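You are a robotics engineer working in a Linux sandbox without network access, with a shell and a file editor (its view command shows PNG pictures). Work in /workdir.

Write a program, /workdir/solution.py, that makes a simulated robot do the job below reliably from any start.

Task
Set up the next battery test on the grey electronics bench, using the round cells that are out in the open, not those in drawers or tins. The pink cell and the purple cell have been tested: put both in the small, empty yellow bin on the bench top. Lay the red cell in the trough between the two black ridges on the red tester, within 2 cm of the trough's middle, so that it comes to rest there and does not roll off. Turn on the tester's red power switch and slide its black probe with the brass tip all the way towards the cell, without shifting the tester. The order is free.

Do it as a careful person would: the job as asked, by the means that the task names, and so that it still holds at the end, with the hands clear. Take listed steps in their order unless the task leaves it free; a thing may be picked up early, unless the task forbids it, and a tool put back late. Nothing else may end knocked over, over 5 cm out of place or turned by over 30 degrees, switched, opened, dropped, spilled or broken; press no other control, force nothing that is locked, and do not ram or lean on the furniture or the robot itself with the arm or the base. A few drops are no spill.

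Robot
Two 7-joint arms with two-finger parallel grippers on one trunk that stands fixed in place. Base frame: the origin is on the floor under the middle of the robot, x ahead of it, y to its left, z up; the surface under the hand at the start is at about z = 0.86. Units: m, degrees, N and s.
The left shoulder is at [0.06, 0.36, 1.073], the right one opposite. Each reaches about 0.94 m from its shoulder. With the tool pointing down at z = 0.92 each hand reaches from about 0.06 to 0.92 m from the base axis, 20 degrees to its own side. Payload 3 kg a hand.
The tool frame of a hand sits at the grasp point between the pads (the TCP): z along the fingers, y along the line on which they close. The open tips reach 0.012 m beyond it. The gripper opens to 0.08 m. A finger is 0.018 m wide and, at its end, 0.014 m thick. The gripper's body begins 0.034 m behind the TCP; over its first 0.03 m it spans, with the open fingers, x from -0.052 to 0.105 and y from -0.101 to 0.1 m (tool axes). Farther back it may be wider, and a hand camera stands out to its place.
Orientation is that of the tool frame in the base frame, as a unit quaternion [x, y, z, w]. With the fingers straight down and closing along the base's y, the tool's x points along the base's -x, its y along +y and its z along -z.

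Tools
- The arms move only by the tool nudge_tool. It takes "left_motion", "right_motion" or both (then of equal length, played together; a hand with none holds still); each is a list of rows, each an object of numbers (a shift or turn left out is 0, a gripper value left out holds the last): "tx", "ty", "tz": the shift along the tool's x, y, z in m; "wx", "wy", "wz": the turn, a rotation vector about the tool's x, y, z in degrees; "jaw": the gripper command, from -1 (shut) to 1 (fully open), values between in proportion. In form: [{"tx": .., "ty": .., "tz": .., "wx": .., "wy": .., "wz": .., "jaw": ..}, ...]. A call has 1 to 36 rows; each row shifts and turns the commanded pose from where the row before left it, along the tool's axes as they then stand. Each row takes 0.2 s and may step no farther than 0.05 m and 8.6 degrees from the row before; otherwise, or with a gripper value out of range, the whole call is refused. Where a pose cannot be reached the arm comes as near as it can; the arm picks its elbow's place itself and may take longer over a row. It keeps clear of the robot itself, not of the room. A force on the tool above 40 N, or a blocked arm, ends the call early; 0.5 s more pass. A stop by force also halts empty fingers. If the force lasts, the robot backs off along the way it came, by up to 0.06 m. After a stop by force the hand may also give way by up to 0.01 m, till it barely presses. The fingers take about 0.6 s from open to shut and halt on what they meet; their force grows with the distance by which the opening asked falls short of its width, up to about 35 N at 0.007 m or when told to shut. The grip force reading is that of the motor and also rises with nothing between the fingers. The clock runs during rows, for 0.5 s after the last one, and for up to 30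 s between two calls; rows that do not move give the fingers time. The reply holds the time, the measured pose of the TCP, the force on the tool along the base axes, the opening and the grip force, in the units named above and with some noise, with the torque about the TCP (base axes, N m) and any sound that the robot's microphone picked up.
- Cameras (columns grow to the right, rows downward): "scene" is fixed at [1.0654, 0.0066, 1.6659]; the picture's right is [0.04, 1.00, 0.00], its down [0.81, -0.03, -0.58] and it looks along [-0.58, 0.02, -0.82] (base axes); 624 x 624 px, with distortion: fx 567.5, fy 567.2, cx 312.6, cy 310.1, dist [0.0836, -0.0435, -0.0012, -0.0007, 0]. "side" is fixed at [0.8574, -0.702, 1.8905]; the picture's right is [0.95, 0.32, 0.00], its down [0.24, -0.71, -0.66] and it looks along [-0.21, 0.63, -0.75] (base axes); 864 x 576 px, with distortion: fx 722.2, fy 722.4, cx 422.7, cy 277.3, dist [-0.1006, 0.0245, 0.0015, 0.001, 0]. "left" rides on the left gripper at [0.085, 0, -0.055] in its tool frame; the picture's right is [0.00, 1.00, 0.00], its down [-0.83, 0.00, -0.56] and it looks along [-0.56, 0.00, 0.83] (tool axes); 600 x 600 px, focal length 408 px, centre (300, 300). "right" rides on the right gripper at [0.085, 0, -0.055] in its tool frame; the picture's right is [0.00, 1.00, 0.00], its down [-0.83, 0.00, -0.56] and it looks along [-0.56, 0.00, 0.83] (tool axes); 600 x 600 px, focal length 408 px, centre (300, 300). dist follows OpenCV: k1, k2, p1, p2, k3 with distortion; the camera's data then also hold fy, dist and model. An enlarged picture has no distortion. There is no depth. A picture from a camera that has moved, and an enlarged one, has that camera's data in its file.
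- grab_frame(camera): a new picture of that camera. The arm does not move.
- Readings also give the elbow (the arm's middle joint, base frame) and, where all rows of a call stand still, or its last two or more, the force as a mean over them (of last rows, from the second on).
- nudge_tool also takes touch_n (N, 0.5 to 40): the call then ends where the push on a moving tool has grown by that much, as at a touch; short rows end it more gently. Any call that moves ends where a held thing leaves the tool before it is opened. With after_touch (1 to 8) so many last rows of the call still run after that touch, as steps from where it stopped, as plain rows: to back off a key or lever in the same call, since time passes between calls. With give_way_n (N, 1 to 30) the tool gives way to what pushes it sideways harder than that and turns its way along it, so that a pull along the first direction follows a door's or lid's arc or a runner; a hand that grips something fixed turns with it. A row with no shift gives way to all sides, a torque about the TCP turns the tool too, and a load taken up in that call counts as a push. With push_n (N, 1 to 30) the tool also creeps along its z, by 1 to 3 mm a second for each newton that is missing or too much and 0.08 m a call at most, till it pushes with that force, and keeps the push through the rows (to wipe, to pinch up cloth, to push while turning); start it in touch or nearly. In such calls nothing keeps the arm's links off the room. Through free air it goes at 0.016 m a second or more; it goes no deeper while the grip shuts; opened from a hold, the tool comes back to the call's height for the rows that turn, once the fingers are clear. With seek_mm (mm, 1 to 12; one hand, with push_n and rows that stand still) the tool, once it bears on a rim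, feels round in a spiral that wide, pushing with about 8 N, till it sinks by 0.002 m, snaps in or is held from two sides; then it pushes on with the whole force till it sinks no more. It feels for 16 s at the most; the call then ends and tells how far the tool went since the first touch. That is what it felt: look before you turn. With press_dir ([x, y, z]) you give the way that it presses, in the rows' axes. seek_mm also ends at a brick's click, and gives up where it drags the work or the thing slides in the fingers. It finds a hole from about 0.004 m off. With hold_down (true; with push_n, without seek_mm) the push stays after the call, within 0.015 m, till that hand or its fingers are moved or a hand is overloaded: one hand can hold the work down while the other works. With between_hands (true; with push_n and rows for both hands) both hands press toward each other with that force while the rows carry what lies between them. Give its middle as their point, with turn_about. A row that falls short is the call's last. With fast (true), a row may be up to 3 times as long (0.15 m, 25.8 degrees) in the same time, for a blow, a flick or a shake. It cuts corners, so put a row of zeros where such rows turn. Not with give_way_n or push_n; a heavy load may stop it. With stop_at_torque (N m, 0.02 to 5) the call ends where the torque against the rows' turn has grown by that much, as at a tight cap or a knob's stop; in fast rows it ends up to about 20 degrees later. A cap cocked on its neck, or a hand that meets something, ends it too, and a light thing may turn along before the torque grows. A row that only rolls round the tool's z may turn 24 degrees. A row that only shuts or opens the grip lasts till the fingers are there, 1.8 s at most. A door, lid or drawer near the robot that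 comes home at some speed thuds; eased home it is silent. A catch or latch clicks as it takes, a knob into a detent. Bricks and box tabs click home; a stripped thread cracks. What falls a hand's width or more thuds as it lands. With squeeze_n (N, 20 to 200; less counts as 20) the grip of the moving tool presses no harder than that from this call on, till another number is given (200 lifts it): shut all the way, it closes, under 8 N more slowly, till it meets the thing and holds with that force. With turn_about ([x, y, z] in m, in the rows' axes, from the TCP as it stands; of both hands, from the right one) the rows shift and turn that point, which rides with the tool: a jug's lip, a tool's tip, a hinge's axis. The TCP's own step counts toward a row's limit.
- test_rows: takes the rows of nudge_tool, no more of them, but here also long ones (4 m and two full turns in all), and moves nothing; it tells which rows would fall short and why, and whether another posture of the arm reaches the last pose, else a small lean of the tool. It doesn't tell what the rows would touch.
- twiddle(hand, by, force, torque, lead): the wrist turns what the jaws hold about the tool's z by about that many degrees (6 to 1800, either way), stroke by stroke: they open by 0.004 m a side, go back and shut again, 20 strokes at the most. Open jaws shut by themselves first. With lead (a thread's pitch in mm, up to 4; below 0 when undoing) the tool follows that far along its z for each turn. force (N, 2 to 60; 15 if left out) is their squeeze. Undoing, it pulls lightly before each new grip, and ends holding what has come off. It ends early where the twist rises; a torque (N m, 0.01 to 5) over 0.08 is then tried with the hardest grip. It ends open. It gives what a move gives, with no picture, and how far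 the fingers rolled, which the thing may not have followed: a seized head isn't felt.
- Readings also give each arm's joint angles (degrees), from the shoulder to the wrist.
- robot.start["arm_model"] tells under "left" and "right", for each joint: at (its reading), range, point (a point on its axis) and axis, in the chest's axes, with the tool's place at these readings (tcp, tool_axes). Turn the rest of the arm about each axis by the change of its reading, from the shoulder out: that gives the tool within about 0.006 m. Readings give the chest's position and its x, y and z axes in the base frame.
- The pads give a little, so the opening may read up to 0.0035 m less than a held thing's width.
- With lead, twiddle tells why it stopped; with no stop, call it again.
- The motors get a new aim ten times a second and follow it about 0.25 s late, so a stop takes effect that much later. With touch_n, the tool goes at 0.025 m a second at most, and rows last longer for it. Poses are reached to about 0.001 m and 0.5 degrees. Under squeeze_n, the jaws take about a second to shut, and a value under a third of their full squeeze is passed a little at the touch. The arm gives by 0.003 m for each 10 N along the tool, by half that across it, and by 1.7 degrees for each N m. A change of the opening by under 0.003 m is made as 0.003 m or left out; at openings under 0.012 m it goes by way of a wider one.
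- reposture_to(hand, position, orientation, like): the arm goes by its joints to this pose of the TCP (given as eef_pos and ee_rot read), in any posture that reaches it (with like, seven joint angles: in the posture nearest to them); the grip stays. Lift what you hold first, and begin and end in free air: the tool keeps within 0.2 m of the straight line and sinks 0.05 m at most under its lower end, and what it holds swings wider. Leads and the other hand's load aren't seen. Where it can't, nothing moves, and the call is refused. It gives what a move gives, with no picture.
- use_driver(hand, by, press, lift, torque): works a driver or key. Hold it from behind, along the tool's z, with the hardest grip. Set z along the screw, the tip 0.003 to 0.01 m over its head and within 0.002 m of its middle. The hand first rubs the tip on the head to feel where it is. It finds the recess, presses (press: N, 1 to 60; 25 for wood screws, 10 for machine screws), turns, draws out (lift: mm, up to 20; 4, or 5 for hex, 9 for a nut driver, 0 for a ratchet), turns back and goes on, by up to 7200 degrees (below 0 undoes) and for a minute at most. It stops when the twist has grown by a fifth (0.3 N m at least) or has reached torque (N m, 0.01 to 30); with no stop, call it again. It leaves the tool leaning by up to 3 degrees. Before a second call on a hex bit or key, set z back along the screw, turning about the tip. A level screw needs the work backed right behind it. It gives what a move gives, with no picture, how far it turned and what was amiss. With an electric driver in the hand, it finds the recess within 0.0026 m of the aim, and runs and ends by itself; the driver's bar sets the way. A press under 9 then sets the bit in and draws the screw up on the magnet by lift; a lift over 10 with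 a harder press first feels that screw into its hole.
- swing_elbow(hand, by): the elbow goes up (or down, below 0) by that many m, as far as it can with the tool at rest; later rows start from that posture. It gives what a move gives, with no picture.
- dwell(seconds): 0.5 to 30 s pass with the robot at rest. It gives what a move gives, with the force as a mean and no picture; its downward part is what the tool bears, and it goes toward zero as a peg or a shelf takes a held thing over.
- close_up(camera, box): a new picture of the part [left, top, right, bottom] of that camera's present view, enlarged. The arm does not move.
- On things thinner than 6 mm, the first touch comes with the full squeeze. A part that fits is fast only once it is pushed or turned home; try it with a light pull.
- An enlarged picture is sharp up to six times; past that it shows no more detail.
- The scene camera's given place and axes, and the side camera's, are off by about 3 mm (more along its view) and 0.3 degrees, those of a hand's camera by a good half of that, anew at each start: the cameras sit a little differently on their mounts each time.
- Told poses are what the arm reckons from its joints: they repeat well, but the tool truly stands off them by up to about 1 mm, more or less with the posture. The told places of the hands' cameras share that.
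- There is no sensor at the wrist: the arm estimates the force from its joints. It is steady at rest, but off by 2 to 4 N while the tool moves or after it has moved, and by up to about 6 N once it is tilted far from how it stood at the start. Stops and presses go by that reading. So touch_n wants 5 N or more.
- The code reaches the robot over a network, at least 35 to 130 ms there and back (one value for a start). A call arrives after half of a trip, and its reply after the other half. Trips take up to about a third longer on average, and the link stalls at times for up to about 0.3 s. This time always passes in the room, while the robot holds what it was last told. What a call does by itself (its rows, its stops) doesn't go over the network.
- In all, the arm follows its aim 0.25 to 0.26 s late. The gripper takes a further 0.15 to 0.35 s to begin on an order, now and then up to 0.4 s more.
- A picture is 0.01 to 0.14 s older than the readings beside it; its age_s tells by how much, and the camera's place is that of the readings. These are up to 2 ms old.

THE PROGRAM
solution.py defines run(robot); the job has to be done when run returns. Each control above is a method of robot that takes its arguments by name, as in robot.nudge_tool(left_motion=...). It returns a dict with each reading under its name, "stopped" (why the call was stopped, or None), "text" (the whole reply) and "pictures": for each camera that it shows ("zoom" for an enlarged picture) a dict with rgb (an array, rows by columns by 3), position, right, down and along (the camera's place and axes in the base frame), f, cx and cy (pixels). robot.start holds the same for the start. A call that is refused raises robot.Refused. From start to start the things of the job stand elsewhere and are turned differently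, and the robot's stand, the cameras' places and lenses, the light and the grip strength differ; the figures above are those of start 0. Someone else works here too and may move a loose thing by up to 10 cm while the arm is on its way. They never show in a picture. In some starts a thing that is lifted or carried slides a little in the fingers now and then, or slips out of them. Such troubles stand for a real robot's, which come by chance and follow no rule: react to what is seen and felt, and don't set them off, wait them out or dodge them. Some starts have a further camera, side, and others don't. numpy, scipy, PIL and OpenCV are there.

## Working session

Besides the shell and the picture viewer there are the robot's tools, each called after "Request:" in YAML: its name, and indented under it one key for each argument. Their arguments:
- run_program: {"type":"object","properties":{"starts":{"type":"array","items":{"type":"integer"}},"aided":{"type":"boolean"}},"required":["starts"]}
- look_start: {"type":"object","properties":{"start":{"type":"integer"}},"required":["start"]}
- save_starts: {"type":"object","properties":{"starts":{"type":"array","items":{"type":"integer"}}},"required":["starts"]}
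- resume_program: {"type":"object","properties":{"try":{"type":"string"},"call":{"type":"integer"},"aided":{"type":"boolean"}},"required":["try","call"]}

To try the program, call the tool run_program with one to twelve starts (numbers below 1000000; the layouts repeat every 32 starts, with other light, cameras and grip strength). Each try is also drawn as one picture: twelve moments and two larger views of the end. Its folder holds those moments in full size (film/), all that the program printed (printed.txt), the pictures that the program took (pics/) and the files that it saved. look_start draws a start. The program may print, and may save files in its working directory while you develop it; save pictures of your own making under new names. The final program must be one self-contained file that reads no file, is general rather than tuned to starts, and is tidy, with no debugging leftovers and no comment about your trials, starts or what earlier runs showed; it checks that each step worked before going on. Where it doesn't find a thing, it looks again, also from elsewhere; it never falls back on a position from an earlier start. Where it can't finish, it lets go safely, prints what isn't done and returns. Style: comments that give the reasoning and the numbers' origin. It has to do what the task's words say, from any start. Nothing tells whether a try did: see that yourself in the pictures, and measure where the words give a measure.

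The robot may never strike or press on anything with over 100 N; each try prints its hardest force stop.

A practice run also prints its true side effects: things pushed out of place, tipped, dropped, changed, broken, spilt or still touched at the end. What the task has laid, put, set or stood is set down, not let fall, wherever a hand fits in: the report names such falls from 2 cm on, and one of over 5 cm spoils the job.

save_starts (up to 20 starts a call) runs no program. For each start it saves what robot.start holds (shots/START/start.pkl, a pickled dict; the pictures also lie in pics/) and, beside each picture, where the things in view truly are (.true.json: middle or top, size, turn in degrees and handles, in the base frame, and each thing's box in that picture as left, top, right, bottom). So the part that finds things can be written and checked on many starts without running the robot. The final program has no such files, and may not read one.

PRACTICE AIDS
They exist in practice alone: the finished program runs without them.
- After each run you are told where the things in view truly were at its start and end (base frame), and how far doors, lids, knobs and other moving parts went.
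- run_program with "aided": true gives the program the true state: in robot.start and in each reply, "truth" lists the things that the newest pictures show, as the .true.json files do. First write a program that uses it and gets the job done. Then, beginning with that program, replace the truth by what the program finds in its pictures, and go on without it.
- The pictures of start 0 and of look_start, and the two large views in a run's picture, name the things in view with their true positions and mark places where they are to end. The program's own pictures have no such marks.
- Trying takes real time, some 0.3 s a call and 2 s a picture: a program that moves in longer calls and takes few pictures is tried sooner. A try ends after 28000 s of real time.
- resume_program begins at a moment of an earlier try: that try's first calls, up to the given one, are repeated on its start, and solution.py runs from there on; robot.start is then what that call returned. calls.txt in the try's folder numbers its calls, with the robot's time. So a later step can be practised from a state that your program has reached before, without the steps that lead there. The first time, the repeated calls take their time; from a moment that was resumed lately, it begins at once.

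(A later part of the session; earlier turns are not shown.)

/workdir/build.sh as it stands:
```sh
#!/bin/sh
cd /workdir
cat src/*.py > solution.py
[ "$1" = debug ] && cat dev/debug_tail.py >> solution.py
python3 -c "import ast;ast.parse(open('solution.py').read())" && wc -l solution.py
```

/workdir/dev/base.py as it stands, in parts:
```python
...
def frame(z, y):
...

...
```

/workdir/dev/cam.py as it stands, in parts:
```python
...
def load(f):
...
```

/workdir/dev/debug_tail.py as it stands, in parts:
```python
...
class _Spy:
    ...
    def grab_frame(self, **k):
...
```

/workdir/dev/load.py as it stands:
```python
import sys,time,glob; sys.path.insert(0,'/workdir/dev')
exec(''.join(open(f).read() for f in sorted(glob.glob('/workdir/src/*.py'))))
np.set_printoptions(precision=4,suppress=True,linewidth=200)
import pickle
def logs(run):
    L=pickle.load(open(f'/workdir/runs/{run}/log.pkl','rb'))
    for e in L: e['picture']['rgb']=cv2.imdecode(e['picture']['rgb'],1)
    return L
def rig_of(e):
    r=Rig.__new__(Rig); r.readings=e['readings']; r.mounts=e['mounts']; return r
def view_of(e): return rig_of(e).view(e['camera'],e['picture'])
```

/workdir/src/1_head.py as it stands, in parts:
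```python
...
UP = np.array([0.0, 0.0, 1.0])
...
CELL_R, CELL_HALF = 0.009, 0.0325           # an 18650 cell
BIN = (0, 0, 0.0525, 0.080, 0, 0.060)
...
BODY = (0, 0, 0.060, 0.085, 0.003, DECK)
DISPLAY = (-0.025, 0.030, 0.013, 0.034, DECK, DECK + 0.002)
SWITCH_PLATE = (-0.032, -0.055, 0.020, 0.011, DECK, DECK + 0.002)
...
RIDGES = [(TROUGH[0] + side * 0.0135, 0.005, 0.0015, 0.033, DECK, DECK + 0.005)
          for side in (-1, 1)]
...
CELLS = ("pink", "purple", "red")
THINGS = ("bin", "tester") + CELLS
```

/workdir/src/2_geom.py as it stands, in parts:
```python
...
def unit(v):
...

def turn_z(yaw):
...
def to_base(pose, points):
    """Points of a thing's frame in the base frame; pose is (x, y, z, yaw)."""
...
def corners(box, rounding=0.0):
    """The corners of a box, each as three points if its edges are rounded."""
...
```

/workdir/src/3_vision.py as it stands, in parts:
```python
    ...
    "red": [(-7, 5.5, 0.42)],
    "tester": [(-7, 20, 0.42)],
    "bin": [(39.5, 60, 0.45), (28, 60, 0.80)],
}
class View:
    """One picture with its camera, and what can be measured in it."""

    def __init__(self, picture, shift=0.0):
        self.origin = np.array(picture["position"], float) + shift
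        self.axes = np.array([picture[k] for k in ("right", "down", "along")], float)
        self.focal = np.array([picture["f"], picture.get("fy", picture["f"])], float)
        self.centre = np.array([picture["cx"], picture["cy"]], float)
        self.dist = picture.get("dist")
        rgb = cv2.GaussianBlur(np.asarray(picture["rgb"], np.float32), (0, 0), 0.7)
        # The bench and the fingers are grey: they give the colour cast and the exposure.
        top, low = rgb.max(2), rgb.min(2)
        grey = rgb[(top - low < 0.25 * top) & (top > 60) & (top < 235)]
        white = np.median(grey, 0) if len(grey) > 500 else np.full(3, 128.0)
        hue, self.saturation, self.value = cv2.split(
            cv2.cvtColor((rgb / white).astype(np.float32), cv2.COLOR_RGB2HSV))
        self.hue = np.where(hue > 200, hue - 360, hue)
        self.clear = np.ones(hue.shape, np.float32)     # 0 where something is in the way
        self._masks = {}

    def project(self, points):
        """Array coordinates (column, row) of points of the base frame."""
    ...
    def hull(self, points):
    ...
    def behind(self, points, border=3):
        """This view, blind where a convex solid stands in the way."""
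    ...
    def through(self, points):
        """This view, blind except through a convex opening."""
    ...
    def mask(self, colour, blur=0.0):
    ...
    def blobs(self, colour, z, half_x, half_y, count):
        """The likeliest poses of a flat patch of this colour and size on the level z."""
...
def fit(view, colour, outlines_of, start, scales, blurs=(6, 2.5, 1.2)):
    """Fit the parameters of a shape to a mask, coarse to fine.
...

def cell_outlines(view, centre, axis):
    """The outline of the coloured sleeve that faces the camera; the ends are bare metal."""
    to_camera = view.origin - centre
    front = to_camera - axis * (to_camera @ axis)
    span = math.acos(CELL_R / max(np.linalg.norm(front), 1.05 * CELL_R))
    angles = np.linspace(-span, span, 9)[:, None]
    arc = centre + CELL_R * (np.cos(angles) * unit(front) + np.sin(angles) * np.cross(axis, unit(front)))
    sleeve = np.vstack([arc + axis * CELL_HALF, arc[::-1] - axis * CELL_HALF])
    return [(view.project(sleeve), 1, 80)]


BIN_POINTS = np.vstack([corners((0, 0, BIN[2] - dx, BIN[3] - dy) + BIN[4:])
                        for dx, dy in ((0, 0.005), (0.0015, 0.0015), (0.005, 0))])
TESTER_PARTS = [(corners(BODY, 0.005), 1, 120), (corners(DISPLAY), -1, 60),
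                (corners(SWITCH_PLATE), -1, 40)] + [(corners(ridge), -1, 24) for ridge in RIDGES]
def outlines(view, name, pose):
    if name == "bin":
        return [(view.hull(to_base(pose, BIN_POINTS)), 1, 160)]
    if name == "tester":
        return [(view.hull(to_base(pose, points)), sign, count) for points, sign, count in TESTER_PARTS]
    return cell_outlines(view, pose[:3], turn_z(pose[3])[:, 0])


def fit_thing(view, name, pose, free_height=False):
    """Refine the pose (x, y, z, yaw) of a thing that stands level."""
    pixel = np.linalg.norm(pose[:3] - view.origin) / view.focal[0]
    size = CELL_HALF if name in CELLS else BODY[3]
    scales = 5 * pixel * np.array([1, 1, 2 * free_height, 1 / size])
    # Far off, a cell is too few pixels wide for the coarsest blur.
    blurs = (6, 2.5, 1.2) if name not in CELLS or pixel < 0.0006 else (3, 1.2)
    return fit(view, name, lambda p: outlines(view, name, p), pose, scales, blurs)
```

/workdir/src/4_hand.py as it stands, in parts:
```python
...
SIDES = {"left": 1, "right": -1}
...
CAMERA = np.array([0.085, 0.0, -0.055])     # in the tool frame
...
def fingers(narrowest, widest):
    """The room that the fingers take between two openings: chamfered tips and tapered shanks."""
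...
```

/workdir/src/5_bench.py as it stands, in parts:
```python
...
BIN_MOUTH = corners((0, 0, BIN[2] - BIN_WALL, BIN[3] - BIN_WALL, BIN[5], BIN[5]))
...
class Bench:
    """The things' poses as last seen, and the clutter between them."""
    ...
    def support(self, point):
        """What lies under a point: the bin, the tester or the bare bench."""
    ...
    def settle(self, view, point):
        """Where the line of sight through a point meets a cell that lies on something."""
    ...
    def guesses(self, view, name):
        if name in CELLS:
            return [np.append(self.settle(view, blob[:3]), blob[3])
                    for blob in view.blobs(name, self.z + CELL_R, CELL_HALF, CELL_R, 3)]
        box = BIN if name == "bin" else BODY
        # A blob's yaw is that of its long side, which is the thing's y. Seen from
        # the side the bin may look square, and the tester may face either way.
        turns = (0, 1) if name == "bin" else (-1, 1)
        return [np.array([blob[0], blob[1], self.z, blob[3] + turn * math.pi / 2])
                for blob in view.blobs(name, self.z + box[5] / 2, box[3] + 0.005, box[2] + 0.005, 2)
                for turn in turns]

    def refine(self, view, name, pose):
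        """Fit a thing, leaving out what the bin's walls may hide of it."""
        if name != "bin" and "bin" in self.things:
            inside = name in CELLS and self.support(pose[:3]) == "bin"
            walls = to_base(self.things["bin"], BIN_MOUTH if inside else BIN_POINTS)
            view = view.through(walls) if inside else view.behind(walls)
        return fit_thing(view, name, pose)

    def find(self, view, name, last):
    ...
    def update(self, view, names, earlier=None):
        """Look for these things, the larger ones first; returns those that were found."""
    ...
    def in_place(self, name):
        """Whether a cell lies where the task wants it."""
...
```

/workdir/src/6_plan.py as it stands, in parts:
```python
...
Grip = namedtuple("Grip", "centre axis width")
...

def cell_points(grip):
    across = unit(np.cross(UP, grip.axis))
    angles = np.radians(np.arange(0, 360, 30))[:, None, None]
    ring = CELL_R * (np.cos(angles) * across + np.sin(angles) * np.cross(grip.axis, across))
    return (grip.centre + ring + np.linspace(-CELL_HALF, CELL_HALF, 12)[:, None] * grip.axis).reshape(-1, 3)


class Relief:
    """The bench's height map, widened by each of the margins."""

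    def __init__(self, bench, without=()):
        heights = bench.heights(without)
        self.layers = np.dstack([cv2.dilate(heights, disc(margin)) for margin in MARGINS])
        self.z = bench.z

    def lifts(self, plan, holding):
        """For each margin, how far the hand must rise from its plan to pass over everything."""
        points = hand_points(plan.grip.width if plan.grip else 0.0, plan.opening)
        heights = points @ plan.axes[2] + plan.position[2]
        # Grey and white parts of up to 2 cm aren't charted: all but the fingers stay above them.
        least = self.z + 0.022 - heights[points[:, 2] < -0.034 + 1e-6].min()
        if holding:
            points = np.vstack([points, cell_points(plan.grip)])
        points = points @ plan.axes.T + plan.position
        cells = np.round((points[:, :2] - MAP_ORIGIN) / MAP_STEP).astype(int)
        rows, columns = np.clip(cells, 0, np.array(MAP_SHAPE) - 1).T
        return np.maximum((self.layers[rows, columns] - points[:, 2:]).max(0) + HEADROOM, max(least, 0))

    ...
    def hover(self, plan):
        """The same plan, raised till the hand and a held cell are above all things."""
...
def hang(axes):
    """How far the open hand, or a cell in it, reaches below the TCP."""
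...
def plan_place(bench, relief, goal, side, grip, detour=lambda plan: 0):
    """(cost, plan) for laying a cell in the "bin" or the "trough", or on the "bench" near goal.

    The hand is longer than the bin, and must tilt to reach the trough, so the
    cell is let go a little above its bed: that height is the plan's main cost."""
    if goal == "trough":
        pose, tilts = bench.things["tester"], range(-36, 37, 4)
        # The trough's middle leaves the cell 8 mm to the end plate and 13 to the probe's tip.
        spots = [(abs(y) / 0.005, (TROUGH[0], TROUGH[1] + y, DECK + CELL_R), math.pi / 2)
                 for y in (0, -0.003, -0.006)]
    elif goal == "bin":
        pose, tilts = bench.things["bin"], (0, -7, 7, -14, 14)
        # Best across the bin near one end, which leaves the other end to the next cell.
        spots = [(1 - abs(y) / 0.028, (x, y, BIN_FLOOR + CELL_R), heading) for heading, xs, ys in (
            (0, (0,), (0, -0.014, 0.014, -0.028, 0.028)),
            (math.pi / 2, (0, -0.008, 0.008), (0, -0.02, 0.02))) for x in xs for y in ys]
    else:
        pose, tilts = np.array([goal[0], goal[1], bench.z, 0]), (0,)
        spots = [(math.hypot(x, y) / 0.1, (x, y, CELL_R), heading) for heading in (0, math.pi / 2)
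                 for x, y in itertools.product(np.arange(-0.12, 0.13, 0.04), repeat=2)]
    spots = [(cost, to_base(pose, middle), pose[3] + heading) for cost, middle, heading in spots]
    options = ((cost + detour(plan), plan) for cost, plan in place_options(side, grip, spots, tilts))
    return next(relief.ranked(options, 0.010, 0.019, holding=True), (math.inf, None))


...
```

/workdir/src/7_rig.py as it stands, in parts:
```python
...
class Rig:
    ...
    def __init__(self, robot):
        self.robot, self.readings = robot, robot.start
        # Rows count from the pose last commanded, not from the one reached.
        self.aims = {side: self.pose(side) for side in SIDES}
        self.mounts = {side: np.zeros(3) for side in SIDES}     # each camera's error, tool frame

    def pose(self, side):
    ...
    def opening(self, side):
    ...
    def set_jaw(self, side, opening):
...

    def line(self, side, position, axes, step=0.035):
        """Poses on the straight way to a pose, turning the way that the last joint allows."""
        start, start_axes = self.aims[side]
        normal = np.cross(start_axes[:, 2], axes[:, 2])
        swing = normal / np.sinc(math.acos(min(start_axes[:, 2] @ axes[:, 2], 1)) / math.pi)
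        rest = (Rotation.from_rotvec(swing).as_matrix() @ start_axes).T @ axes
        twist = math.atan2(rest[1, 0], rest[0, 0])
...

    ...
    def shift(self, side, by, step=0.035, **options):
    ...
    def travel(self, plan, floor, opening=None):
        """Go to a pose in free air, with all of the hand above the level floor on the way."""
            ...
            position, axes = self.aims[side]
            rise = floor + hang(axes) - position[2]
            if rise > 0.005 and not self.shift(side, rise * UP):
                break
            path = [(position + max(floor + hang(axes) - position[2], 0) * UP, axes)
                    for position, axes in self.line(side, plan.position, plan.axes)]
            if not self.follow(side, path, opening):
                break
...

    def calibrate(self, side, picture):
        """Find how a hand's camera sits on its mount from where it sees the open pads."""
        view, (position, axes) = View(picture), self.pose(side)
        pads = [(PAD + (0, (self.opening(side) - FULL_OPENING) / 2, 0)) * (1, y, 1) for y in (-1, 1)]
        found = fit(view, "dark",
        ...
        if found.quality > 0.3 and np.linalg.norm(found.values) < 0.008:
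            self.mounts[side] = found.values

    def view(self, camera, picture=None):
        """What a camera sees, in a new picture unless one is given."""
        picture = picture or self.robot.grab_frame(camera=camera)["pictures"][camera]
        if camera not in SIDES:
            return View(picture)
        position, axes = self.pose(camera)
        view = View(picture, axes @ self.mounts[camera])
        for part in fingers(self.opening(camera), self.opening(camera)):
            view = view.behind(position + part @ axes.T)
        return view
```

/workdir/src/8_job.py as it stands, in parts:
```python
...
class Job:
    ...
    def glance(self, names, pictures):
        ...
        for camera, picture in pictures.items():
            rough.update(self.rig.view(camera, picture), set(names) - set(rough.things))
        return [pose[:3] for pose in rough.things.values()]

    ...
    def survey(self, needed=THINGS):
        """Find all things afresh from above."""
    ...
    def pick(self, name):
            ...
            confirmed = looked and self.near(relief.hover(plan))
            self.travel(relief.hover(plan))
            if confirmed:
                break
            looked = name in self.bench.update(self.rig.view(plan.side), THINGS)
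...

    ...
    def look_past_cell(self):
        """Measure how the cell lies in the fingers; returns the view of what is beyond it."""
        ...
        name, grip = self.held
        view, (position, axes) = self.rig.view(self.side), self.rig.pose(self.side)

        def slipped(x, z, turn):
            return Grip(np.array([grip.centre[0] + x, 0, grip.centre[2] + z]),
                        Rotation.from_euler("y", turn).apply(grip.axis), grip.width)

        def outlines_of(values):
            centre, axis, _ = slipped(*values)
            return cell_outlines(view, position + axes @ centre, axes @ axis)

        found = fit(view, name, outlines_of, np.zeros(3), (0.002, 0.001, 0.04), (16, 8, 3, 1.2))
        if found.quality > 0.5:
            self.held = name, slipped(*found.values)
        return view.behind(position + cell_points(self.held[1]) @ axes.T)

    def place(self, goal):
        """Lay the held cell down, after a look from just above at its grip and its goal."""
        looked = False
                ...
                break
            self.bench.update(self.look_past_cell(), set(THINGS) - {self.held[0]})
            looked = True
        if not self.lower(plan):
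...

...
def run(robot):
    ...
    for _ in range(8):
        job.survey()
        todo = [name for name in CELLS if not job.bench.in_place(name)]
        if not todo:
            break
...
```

```bash
cd /workdir && python3 - <<'E'
s=open('src/3_vision.py').read()
s=s.replace('''    def __init__(self, picture, shift=0.0):
        self.origin = np.array(picture["position"], float) + shift
''','''    def __init__(self, picture, origin=None):
        self.origin = np.array(picture["position"] if origin is None else origin, float)
''')
s=s.replace('''    "tester": [(-7, 20, 0.42)],
''','''    "pink in bin": [(-28, 12, 0.27)],
    "purple in bin": [(-110, -28, 0.20)],
    "red in bin": [(4, 20, 0.70)],
    "tester": [(-7, 20, 0.42)],
''')
a=s.index('def cell_outlines'); b=s.index('BIN_POINTS =')
s=s[:a]+'''def cylinder(centre, axis, rings=2):
    """Points on a cell's sleeve, in rings from one end to the other."""
    across = unit(np.cross(UP, axis))
    angles = np.radians(np.arange(0, 360, 15))[:, None, None]
    ring = CELL_R * (np.cos(angles) * across + np.sin(angles) * np.cross(axis, across))
    return (centre + ring + np.linspace(-CELL_HALF, CELL_HALF, rings)[:, None] * axis).reshape(-1, 3)


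'''+s[b:]
s=s.replace('''    return cell_outlines(view, pose[:3], turn_z(pose[3])[:, 0])
''','''    return [(view.hull(to_base(pose, CELL_POINTS)), 1, 80)]
''').replace('''TESTER_PARTS =''','''CELL_POINTS = cylinder(np.zeros(3), np.array([1.0, 0, 0]))
TESTER_PARTS =''')
s=s.replace('''def fit_thing(view, name, pose, free_height=False):''','''def fit_thing(view, name, colour, pose, free_height=False):''').replace('''    return fit(view, name, lambda p''','''    return fit(view, colour, lambda p''')
open('src/3_vision.py','w').write(s)

s=open('src/6_plan.py').read()
a=s.index('def cell_points'); b=s.index('class Relief')
s=s[:a]+s[b:]
s=s.replace('cell_points(plan.grip)','cylinder(plan.grip.centre, plan.grip.axis, 12)')
open('src/6_plan.py','w').write(s)

s=open('src/5_bench.py').read()
s=s.replace('''            return [np.append(self.settle(view, blob[:3]), blob[3])
                    for blob in view.blobs(name, self.z + CELL_R, CELL_HALF, CELL_R, 3)]
''','''            blobs = view.blobs(name, self.z + CELL_R, CELL_HALF, CELL_R, 3)
            if "bin" in self.things:
                inside = view.through(to_base(self.things["bin"], BIN_MOUTH))
                blobs += inside.blobs(name + " in bin", self.z + CELL_R, CELL_HALF, CELL_R, 1)
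            return [np.append(self.settle(view, blob[:3]), blob[3]) for blob in blobs]
''')
s=s.replace('''        if name != "bin" and "bin" in self.things:
            inside = name in CELLS and self.support(pose[:3]) == "bin"
            walls = to_base(self.things["bin"], BIN_MOUTH if inside else BIN_POINTS)
            view = view.through(walls) if inside else view.behind(walls)
        return fit_thing(view, name, pose)
''','''        if name in CELLS and self.support(pose[:3]) == "bin":
            return fit_thing(view.through(to_base(self.things["bin"], BIN_MOUTH)), name, name + " in bin", pose)
        if name != "bin" and "bin" in self.things:
            view = view.behind(to_base(self.things["bin"], BIN_POINTS))
        return fit_thing(view, name, name, pose)
''')
open('src/5_bench.py','w').write(s)

s=open('src/7_rig.py').read()
s=s.replace('''        self.mounts = {side: np.zeros(3) for side in SIDES}     # each camera's error, tool frame
''','''        self.mounts = {side: CAMERA for side in SIDES}      # each hand camera's place, tool frame
''')
s=s.replace('''        view, (position, axes) = View(picture), self.pose(side)
''','''        position, axes = self.pose(side)
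        view = View(picture, position + axes @ CAMERA)
''').replace('''            self.mounts[side] = found.values
''','''            self.mounts[side] = CAMERA + found.values
''').replace('''View(picture, axes @ self.mounts[camera])''','''View(picture, position + axes @ self.mounts[camera])''')
open('src/7_rig.py','w').write(s)

s=open('src/8_job.py').read()
s=s.replace('''            return cell_outlines(view, position + axes @ centre, axes @ axis)
''','''            return [(view.hull(position + cylinder(centre, axis) @ axes.T), 1, 80)]
''').replace('''cell_points(self.held[1]) @ axes.T''','''cylinder(*self.held[1][:2]) @ axes.T''')
s=s.replace('''        self.look_past_cell()
        self.rig.set_jaw(plan.side, plan.opening)''','''        if goal == "trough":
            self.look_past_cell()
        self.rig.set_jaw(plan.side, plan.opening)''')
s=s.replace('''        self.travel(relief.hover(plan))

    def check_hold''','''        self.travel(relief.hover(plan))

    def check_hold''')
open('src/8_job.py','w').write(s)

s=open('src/7_rig.py').read()
s=s.replace('''            rise = floor + hang(axes) - position[2]
            if rise > 0.005 and not self.shift(side, rise * UP):
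                break
            path = [(position + max(floor + hang(axes) - position[2], 0) * UP, axes)
                    for position, axes in self.line(side, plan.position, plan.axes)]
''','''            above = position + max(floor + hang(axes) - position[2], 0) * UP, axes
            path = self.line(side, *above) + [
                (position + max(floor + hang(axes) - position[2], 0) * UP, axes)
                for position, axes in self.line(side, plan.position, plan.axes, start=above)]
''').replace('''    def line(self, side, position, axes, step=0.035):''','''    def line(self, side, position, axes, step=0.035, start=None):''').replace('''        start, start_axes = self.aims[side]
        normal''','''        start, start_axes = start or self.aims[side]
        normal''')
open('src/7_rig.py','w').write(s)
E
cat > dev/t_log.py <<'E'
exec(open('/workdir/dev/load.py').read())
def true(e,name,pose):
    key={"bin":("bin","parts bin"),"tester":("cell tester",)}.get(name,("lithium cell",))
    ts=[t for t in e['truth'] if t['name'] in key]
    if not ts: return None
    t=min(ts,key=lambda t:np.linalg.norm(np.array(t.get("centre",t.get("top")))[:2]-pose[:2]))
    c=np.array(t.get("centre",t.get("top"))); yaw=(math.degrees(pose[3])-t.get("yaw",0)+(90 if name=="tester" else 0)+90)%180-90
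    return np.append((pose[:2]-c[:2])*1000,yaw).round(1)
for run in sys.argv[1:]:
    L=logs(run); mounts={}
    for e in L:
        h=e['camera']
        if h not in SIDES: continue
        r=rig_of(e)
        if h not in mounts:
            r.mounts={h:CAMERA}; r.calibrate(h,e['picture']); mounts[h]=r.mounts[h]
        e['mounts']=mounts; v=view_of(e); b=Bench(); b.things=dict(e['things']); r=rig_of(e)
        line=f"{run} #{e['n']} {h[0]} {e['why'][:22]:22s}"
        names=set(THINGS)
        if e['held']:
            j=Job.__new__(Job); j.rig=r; j.side=h; j.held=(e['held'][0],Grip(*e['held'][1])); r.view=lambda c,v=v:v
            v=j.look_past_cell(); g=j.held[1]; p,R=r.pose(h); names-={j.held[0]}
            ts=[np.array(t['centre']) for t in e['truth'] if t['name']=='lithium cell']
            t=(min(ts,key=lambda q:np.linalg.norm(q-p))-p)@R
            line+=f" HELD {(g.centre*1000).round(1)} {math.degrees(math.asin(g.axis[2])):.1f} true {(t*1000).round(1)}"
        for n in THINGS:
            if n in b.update(v,names&{n}):
                f=b.refine(v,n,b.things[n]); line+=f" |{n} {true(e,n,b.things[n])} q{f.quality:.2f} s{f.seen:.2f}"
        print(line)
E
python3 dev/t_log.py 006_start0
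```

```text
006_start0 #3 l look_down/survey/run   |bin [ 0.3  1.1 -0.2] q0.90 s1.00 |tester [1.7 0.8 0.1] q0.85 s1.00 |pink [2.  0.2 0.3] q0.93 s1.00 |purple [ 0.   4.7 -0.1] q0.81 s1.00 |red [0.8 2.7 0.1] q0.88 s1.00
006_start0 #5 l pick/move_cell/run     |tester [ 4.  -1.9  0. ] q0.72 s0.64 |pink [ 2.8 -1.4  0.2] q0.87 s1.00
006_start0 #11 l look_past_cell/move_ce HELD [-19.3   0.    7.4] -9.1 true [-16.4  -1.6   7. ] |tester [ 2.9 -1.4 -0.1] q0.73 s0.48
006_start0 #13 l look_past_cell/place   HELD [-26.2   0.   12.3] -6.7 true [-15.4   0.1   6.5] |bin [ 2.   0.7 -0.1] q0.87 s0.57 |red [ 1.3  5.1 -0.5] q1.01 s0.49
006_start0 #16 l look_past_cell/place   HELD [-15.8   0.    7.5] -8.0 true [-14.7  -0.6   6.3]
006_start0 #21 l look_down/survey/run   |bin [ 0.7  1.2 -0.1] q0.90 s1.00 |tester [1.6 0.8 0. ] q0.86 s1.00 |pink [4.  0.2 0.3] q0.80 s1.00 |purple [ 0.3  4.6 -0.1] q0.81 s1.00 |red [1.2 1.8 0.2] q0.88 s1.00
006_start0 #23 l look_down/survey/run   |bin [ 0.9  0.7 -0.4] q0.99 s1.00 |tester None q0.83 s0.76 |pink [1.4 0.8 0.3] q0.89 s1.00 |purple [ 1.5 -1.6 -0.2] q0.82 s1.00 |red [ 0.9  0.6 -0.1] q0.99 s0.86
006_start0 #27 l look_down/survey/run   |purple [ 0.8  0.2 -0.1] q0.90 s1.00 |red [ 0.6  3.3 -0.1] q0.83 s1.00
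006_start0 #29 l look_down/survey/run   |bin [ 1.   0.5 -0.4] q0.83 s0.77 |tester None q0.83 s0.80 |pink [ 3.5  1.3 -0.6] q0.80 s0.83
006_start0 #31 l look_down/survey/run   |tester [ 0.5  1.2 -0.1] q0.72 s0.88 |purple [ 0.1  2.2 -0.1] q0.85 s1.00 |red [0.7 2.2 0.1] q0.87 s1.00
006_start0 #35 r look_down/survey/run   |tester [ 0.8  0.1 -0.1] q0.79 s1.00 |pink [2.7 0.7 0.2] q0.90 s0.75 |red [1.1 5.2 0.1] q0.83 s0.60
```

```bash
cd /workdir && cat > dev/t_ov.py <<'E'
exec(open('/workdir/dev/load.py').read())
L=logs('006_start0'); out=[]
r=rig_of(L[0]); r.mounts={'left':CAMERA}; r.calibrate('left',L[0]['picture']); M=r.mounts
for e in L:
    if e['n'] in(11,13):
        e['mounts']=M; v=view_of(e); r=rig_of(e); p,R=r.pose('left'); g=Grip(*e['held'][1])
        im=e['picture']['rgb'][:,:,::-1].copy()
        m=(v.mask('pink')*200+v.clear*55).astype(np.uint8); m=cv2.cvtColor(m,cv2.COLOR_GRAY2BGR)
        for a in(im,m):
            a=cv2.resize(a[360:600,200:400],None,fx=2.4,fy=2.4)
            cv2.polylines(a,[((v.hull(p+cylinder(g.centre,g.axis)@R.T)-(200,360))*2.4).astype(np.int32)],True,(0,255,0)); out.append(a)
        print([ (int(v.hue[y,296]),round(float(v.saturation[y,296]),2),round(float(v.value[y,296]),2)) for y in range(395,560,15)])
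e=[e for e in L if e['n']==3][0]; im=e['picture']['rgb'][:,:,::-1]
o2=[cv2.resize(im[y-60:y+60,x-50:x+50],(480,576),interpolation=cv2.INTER_CUBIC) for x,y in((115,262),(195,318),(295,222))]+[np.zeros((576,480,3),np.uint8)]
cv2.imwrite('dev/a.png',np.vstack([np.hstack(out),np.hstack(o2)]))
E
python3 dev/t_ov.py
```

```text
[(-18, 0.6, 1.27), (-107, 0.01, 1.01), (-66, 0.02, 0.99), (-15, 0.6, 1.05), (-16, 0.6, 1.19), (-12, 0.53, 0.95), (-9, 0.5, 0.9), (-12, 0.52, 1.02), (-13, 0.54, 1.2), (-12, 0.51, 1.12), (-13, 0.5, 1.25)]
[(-20, 0.61, 1.26), (29, 0.31, 0.64), (29, 0.32, 0.63), (-17, 0.64, 0.9), (-19, 0.61, 1.12), (-14, 0.5, 0.75), (-14, 0.47, 0.75), (-11, 0.45, 0.77), (-10, 0.42, 0.76), (-12, 0.42, 0.88), (-14, 0.41, 0.97)]
```

View /workdir/dev/a.png

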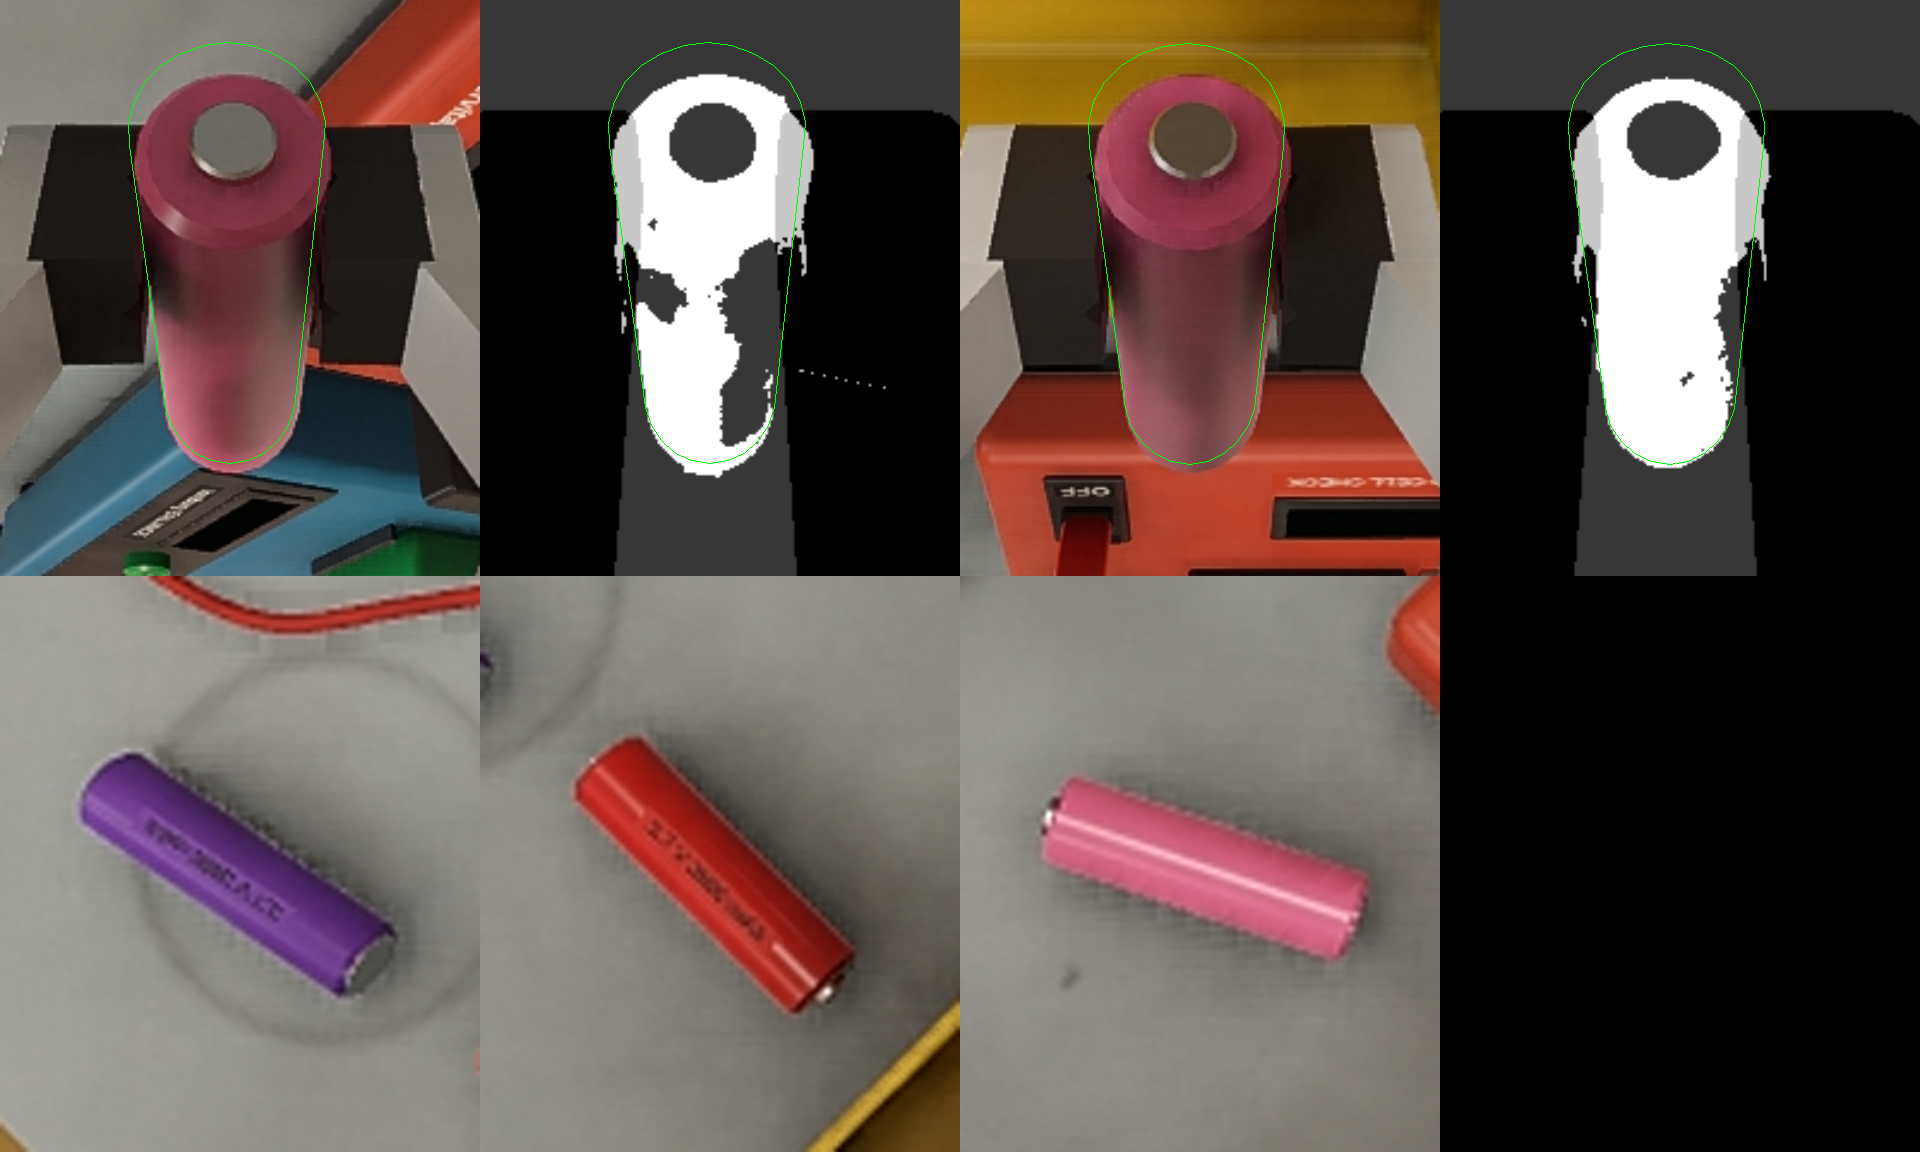

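```bash
cd /workdir && python3 - <<'E'
s=open('src/3_vision.py').read()
a=s.index('def cylinder'); 
s=s[:a]+'''def cell_outline(view, centre, axis, bare):
    """The outline of a cell's coloured sleeve.

    The sleeve, 63 mm long and chamfered by 1 mm, covers the end with the
    button; the other end is bare metal, and may be the one that faces the camera."""
    to_camera = view.origin - centre
    axis = axis * math.copysign(1, to_camera @ axis)
    front = unit(to_camera - axis * (to_camera @ axis))
    angles = np.radians(np.arange(-90, 270, 15))[:, None]
    circle = np.cos(angles) * front + np.sin(angles) * np.cross(axis, front)

    def ring(along, radius):
        return centre + along * axis + radius * circle

    if bare:
        half = np.vstack([ring(-0.031, CELL_R)[:13], ring(0.031, CELL_R)[12::-1]])
        return [(view.project(half), 1, 80)]
    rings = [ring(end * along, radius) for end in (-1, 1) for along, radius in ((0.0305, CELL_R), (0.0315, 0.008))]
    return [(view.hull(np.vstack(rings)), 1, 80)]


def fit_cell(view, colour, place_of, start, scales, blurs):
    """Fit a cell whose middle and axis are place_of(parameters), whichever end faces the camera."""
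    fits = [fit(view, colour, lambda values: cell_outline(view, *place_of(values), bare), start, scales, blurs)
            for bare in (False, True)]
    return max(fits, key=lambda found: found.quality * found.seen)


BIN_POINTS = np.vstack([corners((0, 0, BIN[2] - dx, BIN[3] - dy) + BIN[4:])
                        for dx, dy in ((0, 0.005), (0.0015, 0.0015), (0.005, 0))])
OUTLINES = {
    "bin": [(BIN_POINTS, 1, 160)],
    "tester": [(corners(BODY, 0.005), 1, 120), (corners(DISPLAY), -1, 60),
               (corners(SWITCH_PLATE), -1, 40)] + [(corners(ridge), -1, 24) for ridge in RIDGES],
}


def fit_thing(view, name, colour, pose, free_height=False):
    """Refine the pose (x, y, z, yaw) of a thing that stands level."""
    pixel = np.linalg.norm(pose[:3] - view.origin) / view.focal[0]
    scales = 5 * pixel * np.array([1, 1, 2 * free_height, 1 / (CELL_HALF if name in CELLS else BODY[3])])
    if name in CELLS:
        # Far off, a cell is too few pixels wide for the coarsest blur.
        return fit_cell(view, colour, lambda values: (values[:3], turn_z(values[3])[:, 0]), pose, scales,
                        (6, 2.5, 1.2) if pixel < 0.0006 else (3, 1.2))
    return fit(view, colour, lambda values: [(view.hull(to_base(values, points)), sign, count)
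                                             for points, sign, count in OUTLINES[name]], pose, scales)
'''
open('src/3_vision.py','w').write(s)

s=open('src/6_plan.py').read()
s=s.replace('''class Relief:''','''def cell_points(grip):
    """Points all over a held cell, in the tool frame."""
    across = unit(np.cross(UP, grip.axis))
    angles = np.radians(np.arange(0, 360, 30))[:, None, None]
    ring = CELL_R * (np.cos(angles) * across + np.sin(angles) * np.cross(grip.axis, across))
    return (grip.centre + ring + np.linspace(-CELL_HALF, CELL_HALF, 12)[:, None] * grip.axis).reshape(-1, 3)


class Relief:''').replace('cylinder(plan.grip.centre, plan.grip.axis, 12)','cell_points(plan.grip)')
open('src/6_plan.py','w').write(s)

s=open('src/7_rig.py').read()
a=s.index('    def view(self')
s=s[:a]+'''    def view(self, camera, picture=None):
        """What a camera sees, in a new picture unless one is given."""
        picture = picture or self.robot.grab_frame(camera=camera)["pictures"][camera]
        if camera not in SIDES:
            return View(picture)
        # The camera is rigid with the fingers; its told place wanders by a millimetre against them.
        position, axes = self.pose(camera)
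        return View(picture, position + axes @ self.mounts[camera])

    def past_fingers(self, side, view):
        position, axes = self.pose(side)
        for part in fingers(self.opening(side), self.opening(side)):
            view = view.behind(position + part @ axes.T)
        return view

    def look(self, camera, picture=None):
        """What a camera sees of the bench."""
        view = self.view(camera, picture)
        return self.past_fingers(camera, view) if camera in SIDES else view
'''
open('src/7_rig.py','w').write(s)

s=open('src/8_job.py').read()
s=s.replace('self.rig.view(','self.rig.look(')
a=s.index('        view, (position, axes) = self.rig.look(self.side)'); b=s.index('    def place(')
s=s[:a]+'''        view, (position, axes) = self.rig.view(self.side), self.rig.pose(self.side)

        def slipped(x, z, turn):
            return Grip(np.array([grip.centre[0] + x, 0, grip.centre[2] + z]),
                        Rotation.from_euler("y", turn).apply(grip.axis), grip.width)

        def place_of(values):
            centre, axis, _ = slipped(*values)
            return position + axes @ centre, axes @ axis

        found = fit_cell(view, name, place_of, np.zeros(3), (0.003, 0.001, 0.04), (12, 6, 2.5, 1.2))
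        print("     inhand q", found.quality, found.values)
        if found.quality > 0.5:
            self.held = name, slipped(*found.values)
        return self.rig.past_fingers(self.side, view).behind(position + cell_points(self.held[1]) @ axes.T)

'''+s[b:]
s=s.replace('''        todo = [name for name in CELLS if not job.bench.in_place(name)]
''','''        todo = [name for name in CELLS if name in job.bench.things and not job.bench.in_place(name)]
''').replace("        job.survey()\n","        job.survey(['bin', 'tester'])\n")
open('src/8_job.py','w').write(s)
s=open('dev/load.py').read().replace(".view(e['camera']",".look(e['camera']"); open('dev/load.py','w').write(s)
s=open('dev/t_log.py').read().replace("r.view=lambda c,v=v:v","v=r.view(h,e['picture']); r.view=lambda c,v=v:v"); open('dev/t_log.py','w').write(s)
E
python3 dev/t_log.py 006_start0; ./build.sh debug
```

```text
006_start0 #3 l look_down/survey/run   |bin [ 0.3  1.1 -0.2] q0.90 s1.00 |tester [1.7 0.8 0.1] q0.85 s1.00 |pink [2.  0.2 0.4] q0.96 s1.00 |purple [ 1.2 -0.8 -0.2] q0.95 s1.00 |red [0.9 2.5 0.4] q0.97 s1.00
006_start0 #5 l pick/move_cell/run     |tester [ 4.  -1.9  0. ] q0.72 s0.64 |pink [ 2.3 -0.3  0.2] q0.89 s1.00
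     inhand q 0.612146 [-0.0016 -0.0008  0.0015]
006_start0 #11 l look_past_cell/move_ce HELD [-17.5   0.    6.7] -8.1 true [-16.4  -1.6   7. ] |tester [ 2.8 -1.4 -0.1] q0.73 s0.48
     inhand q 0.4555411 [-0.0281  0.0093  0.0636]
006_start0 #13 l look_past_cell/place   HELD [-15.8   0.    7.5] -8.0 true [-15.4   0.1   6.5] |bin [ 2.   0.7 -0.1] q0.87 s0.57 |red [ 1.3  4.9 -0.6] q0.98 s0.51
     inhand q 0.0 [0. 0. 0.]
006_start0 #16 l look_past_cell/place   HELD [-15.8   0.    7.5] -8.0 true [-14.7  -0.6   6.3]
006_start0 #21 l look_down/survey/run   |bin [ 0.7  1.2 -0.1] q0.90 s1.00 |tester [1.6 0.8 0. ] q0.86 s1.00 |pink [2.2 0.3 0.5] q0.91 s1.00 |purple [ 1.3 -0.9 -0.1] q0.95 s1.00 |red [1.3 2.4 0.2] q0.97 s1.00
006_start0 #23 l look_down/survey/run   |bin [ 0.9  0.7 -0.4] q0.99 s1.00 |tester None q0.83 s0.76 |pink [1.7 0.7 0.2] q0.96 s1.00 |purple [ 1.4 -1.  -0.1] q0.91 s1.00 |red [ 0.9  0.9 -0.2] q0.96 s0.96
006_start0 #27 l look_down/survey/run   |purple [ 0.9 -0.3 -0.1] q0.98 s1.00 |red [0.6 2.9 0. ] q0.93 s1.00
006_start0 #29 l look_down/survey/run   |bin [ 1.   0.5 -0.4] q0.83 s0.77 |tester None q0.83 s0.80 |pink [ 2.   1.2 -0.3] q0.93 s0.83
006_start0 #31 l look_down/survey/run   |tester [ 0.5  1.2 -0.1] q0.72 s0.88 |purple [ 0.5  0.1 -0.1] q0.97 s1.00 |red [ 0.7  2.3 -0.1] q0.96 s1.00
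006_start0 #35 r look_down/survey/run   |tester [ 0.8  0.1 -0.1] q0.79 s1.00 |pink [1.  0.7 0.1] q0.90 s0.78 |red [1.1 0.9 0.4] q0.91 s0.62
1192 solution.py
```

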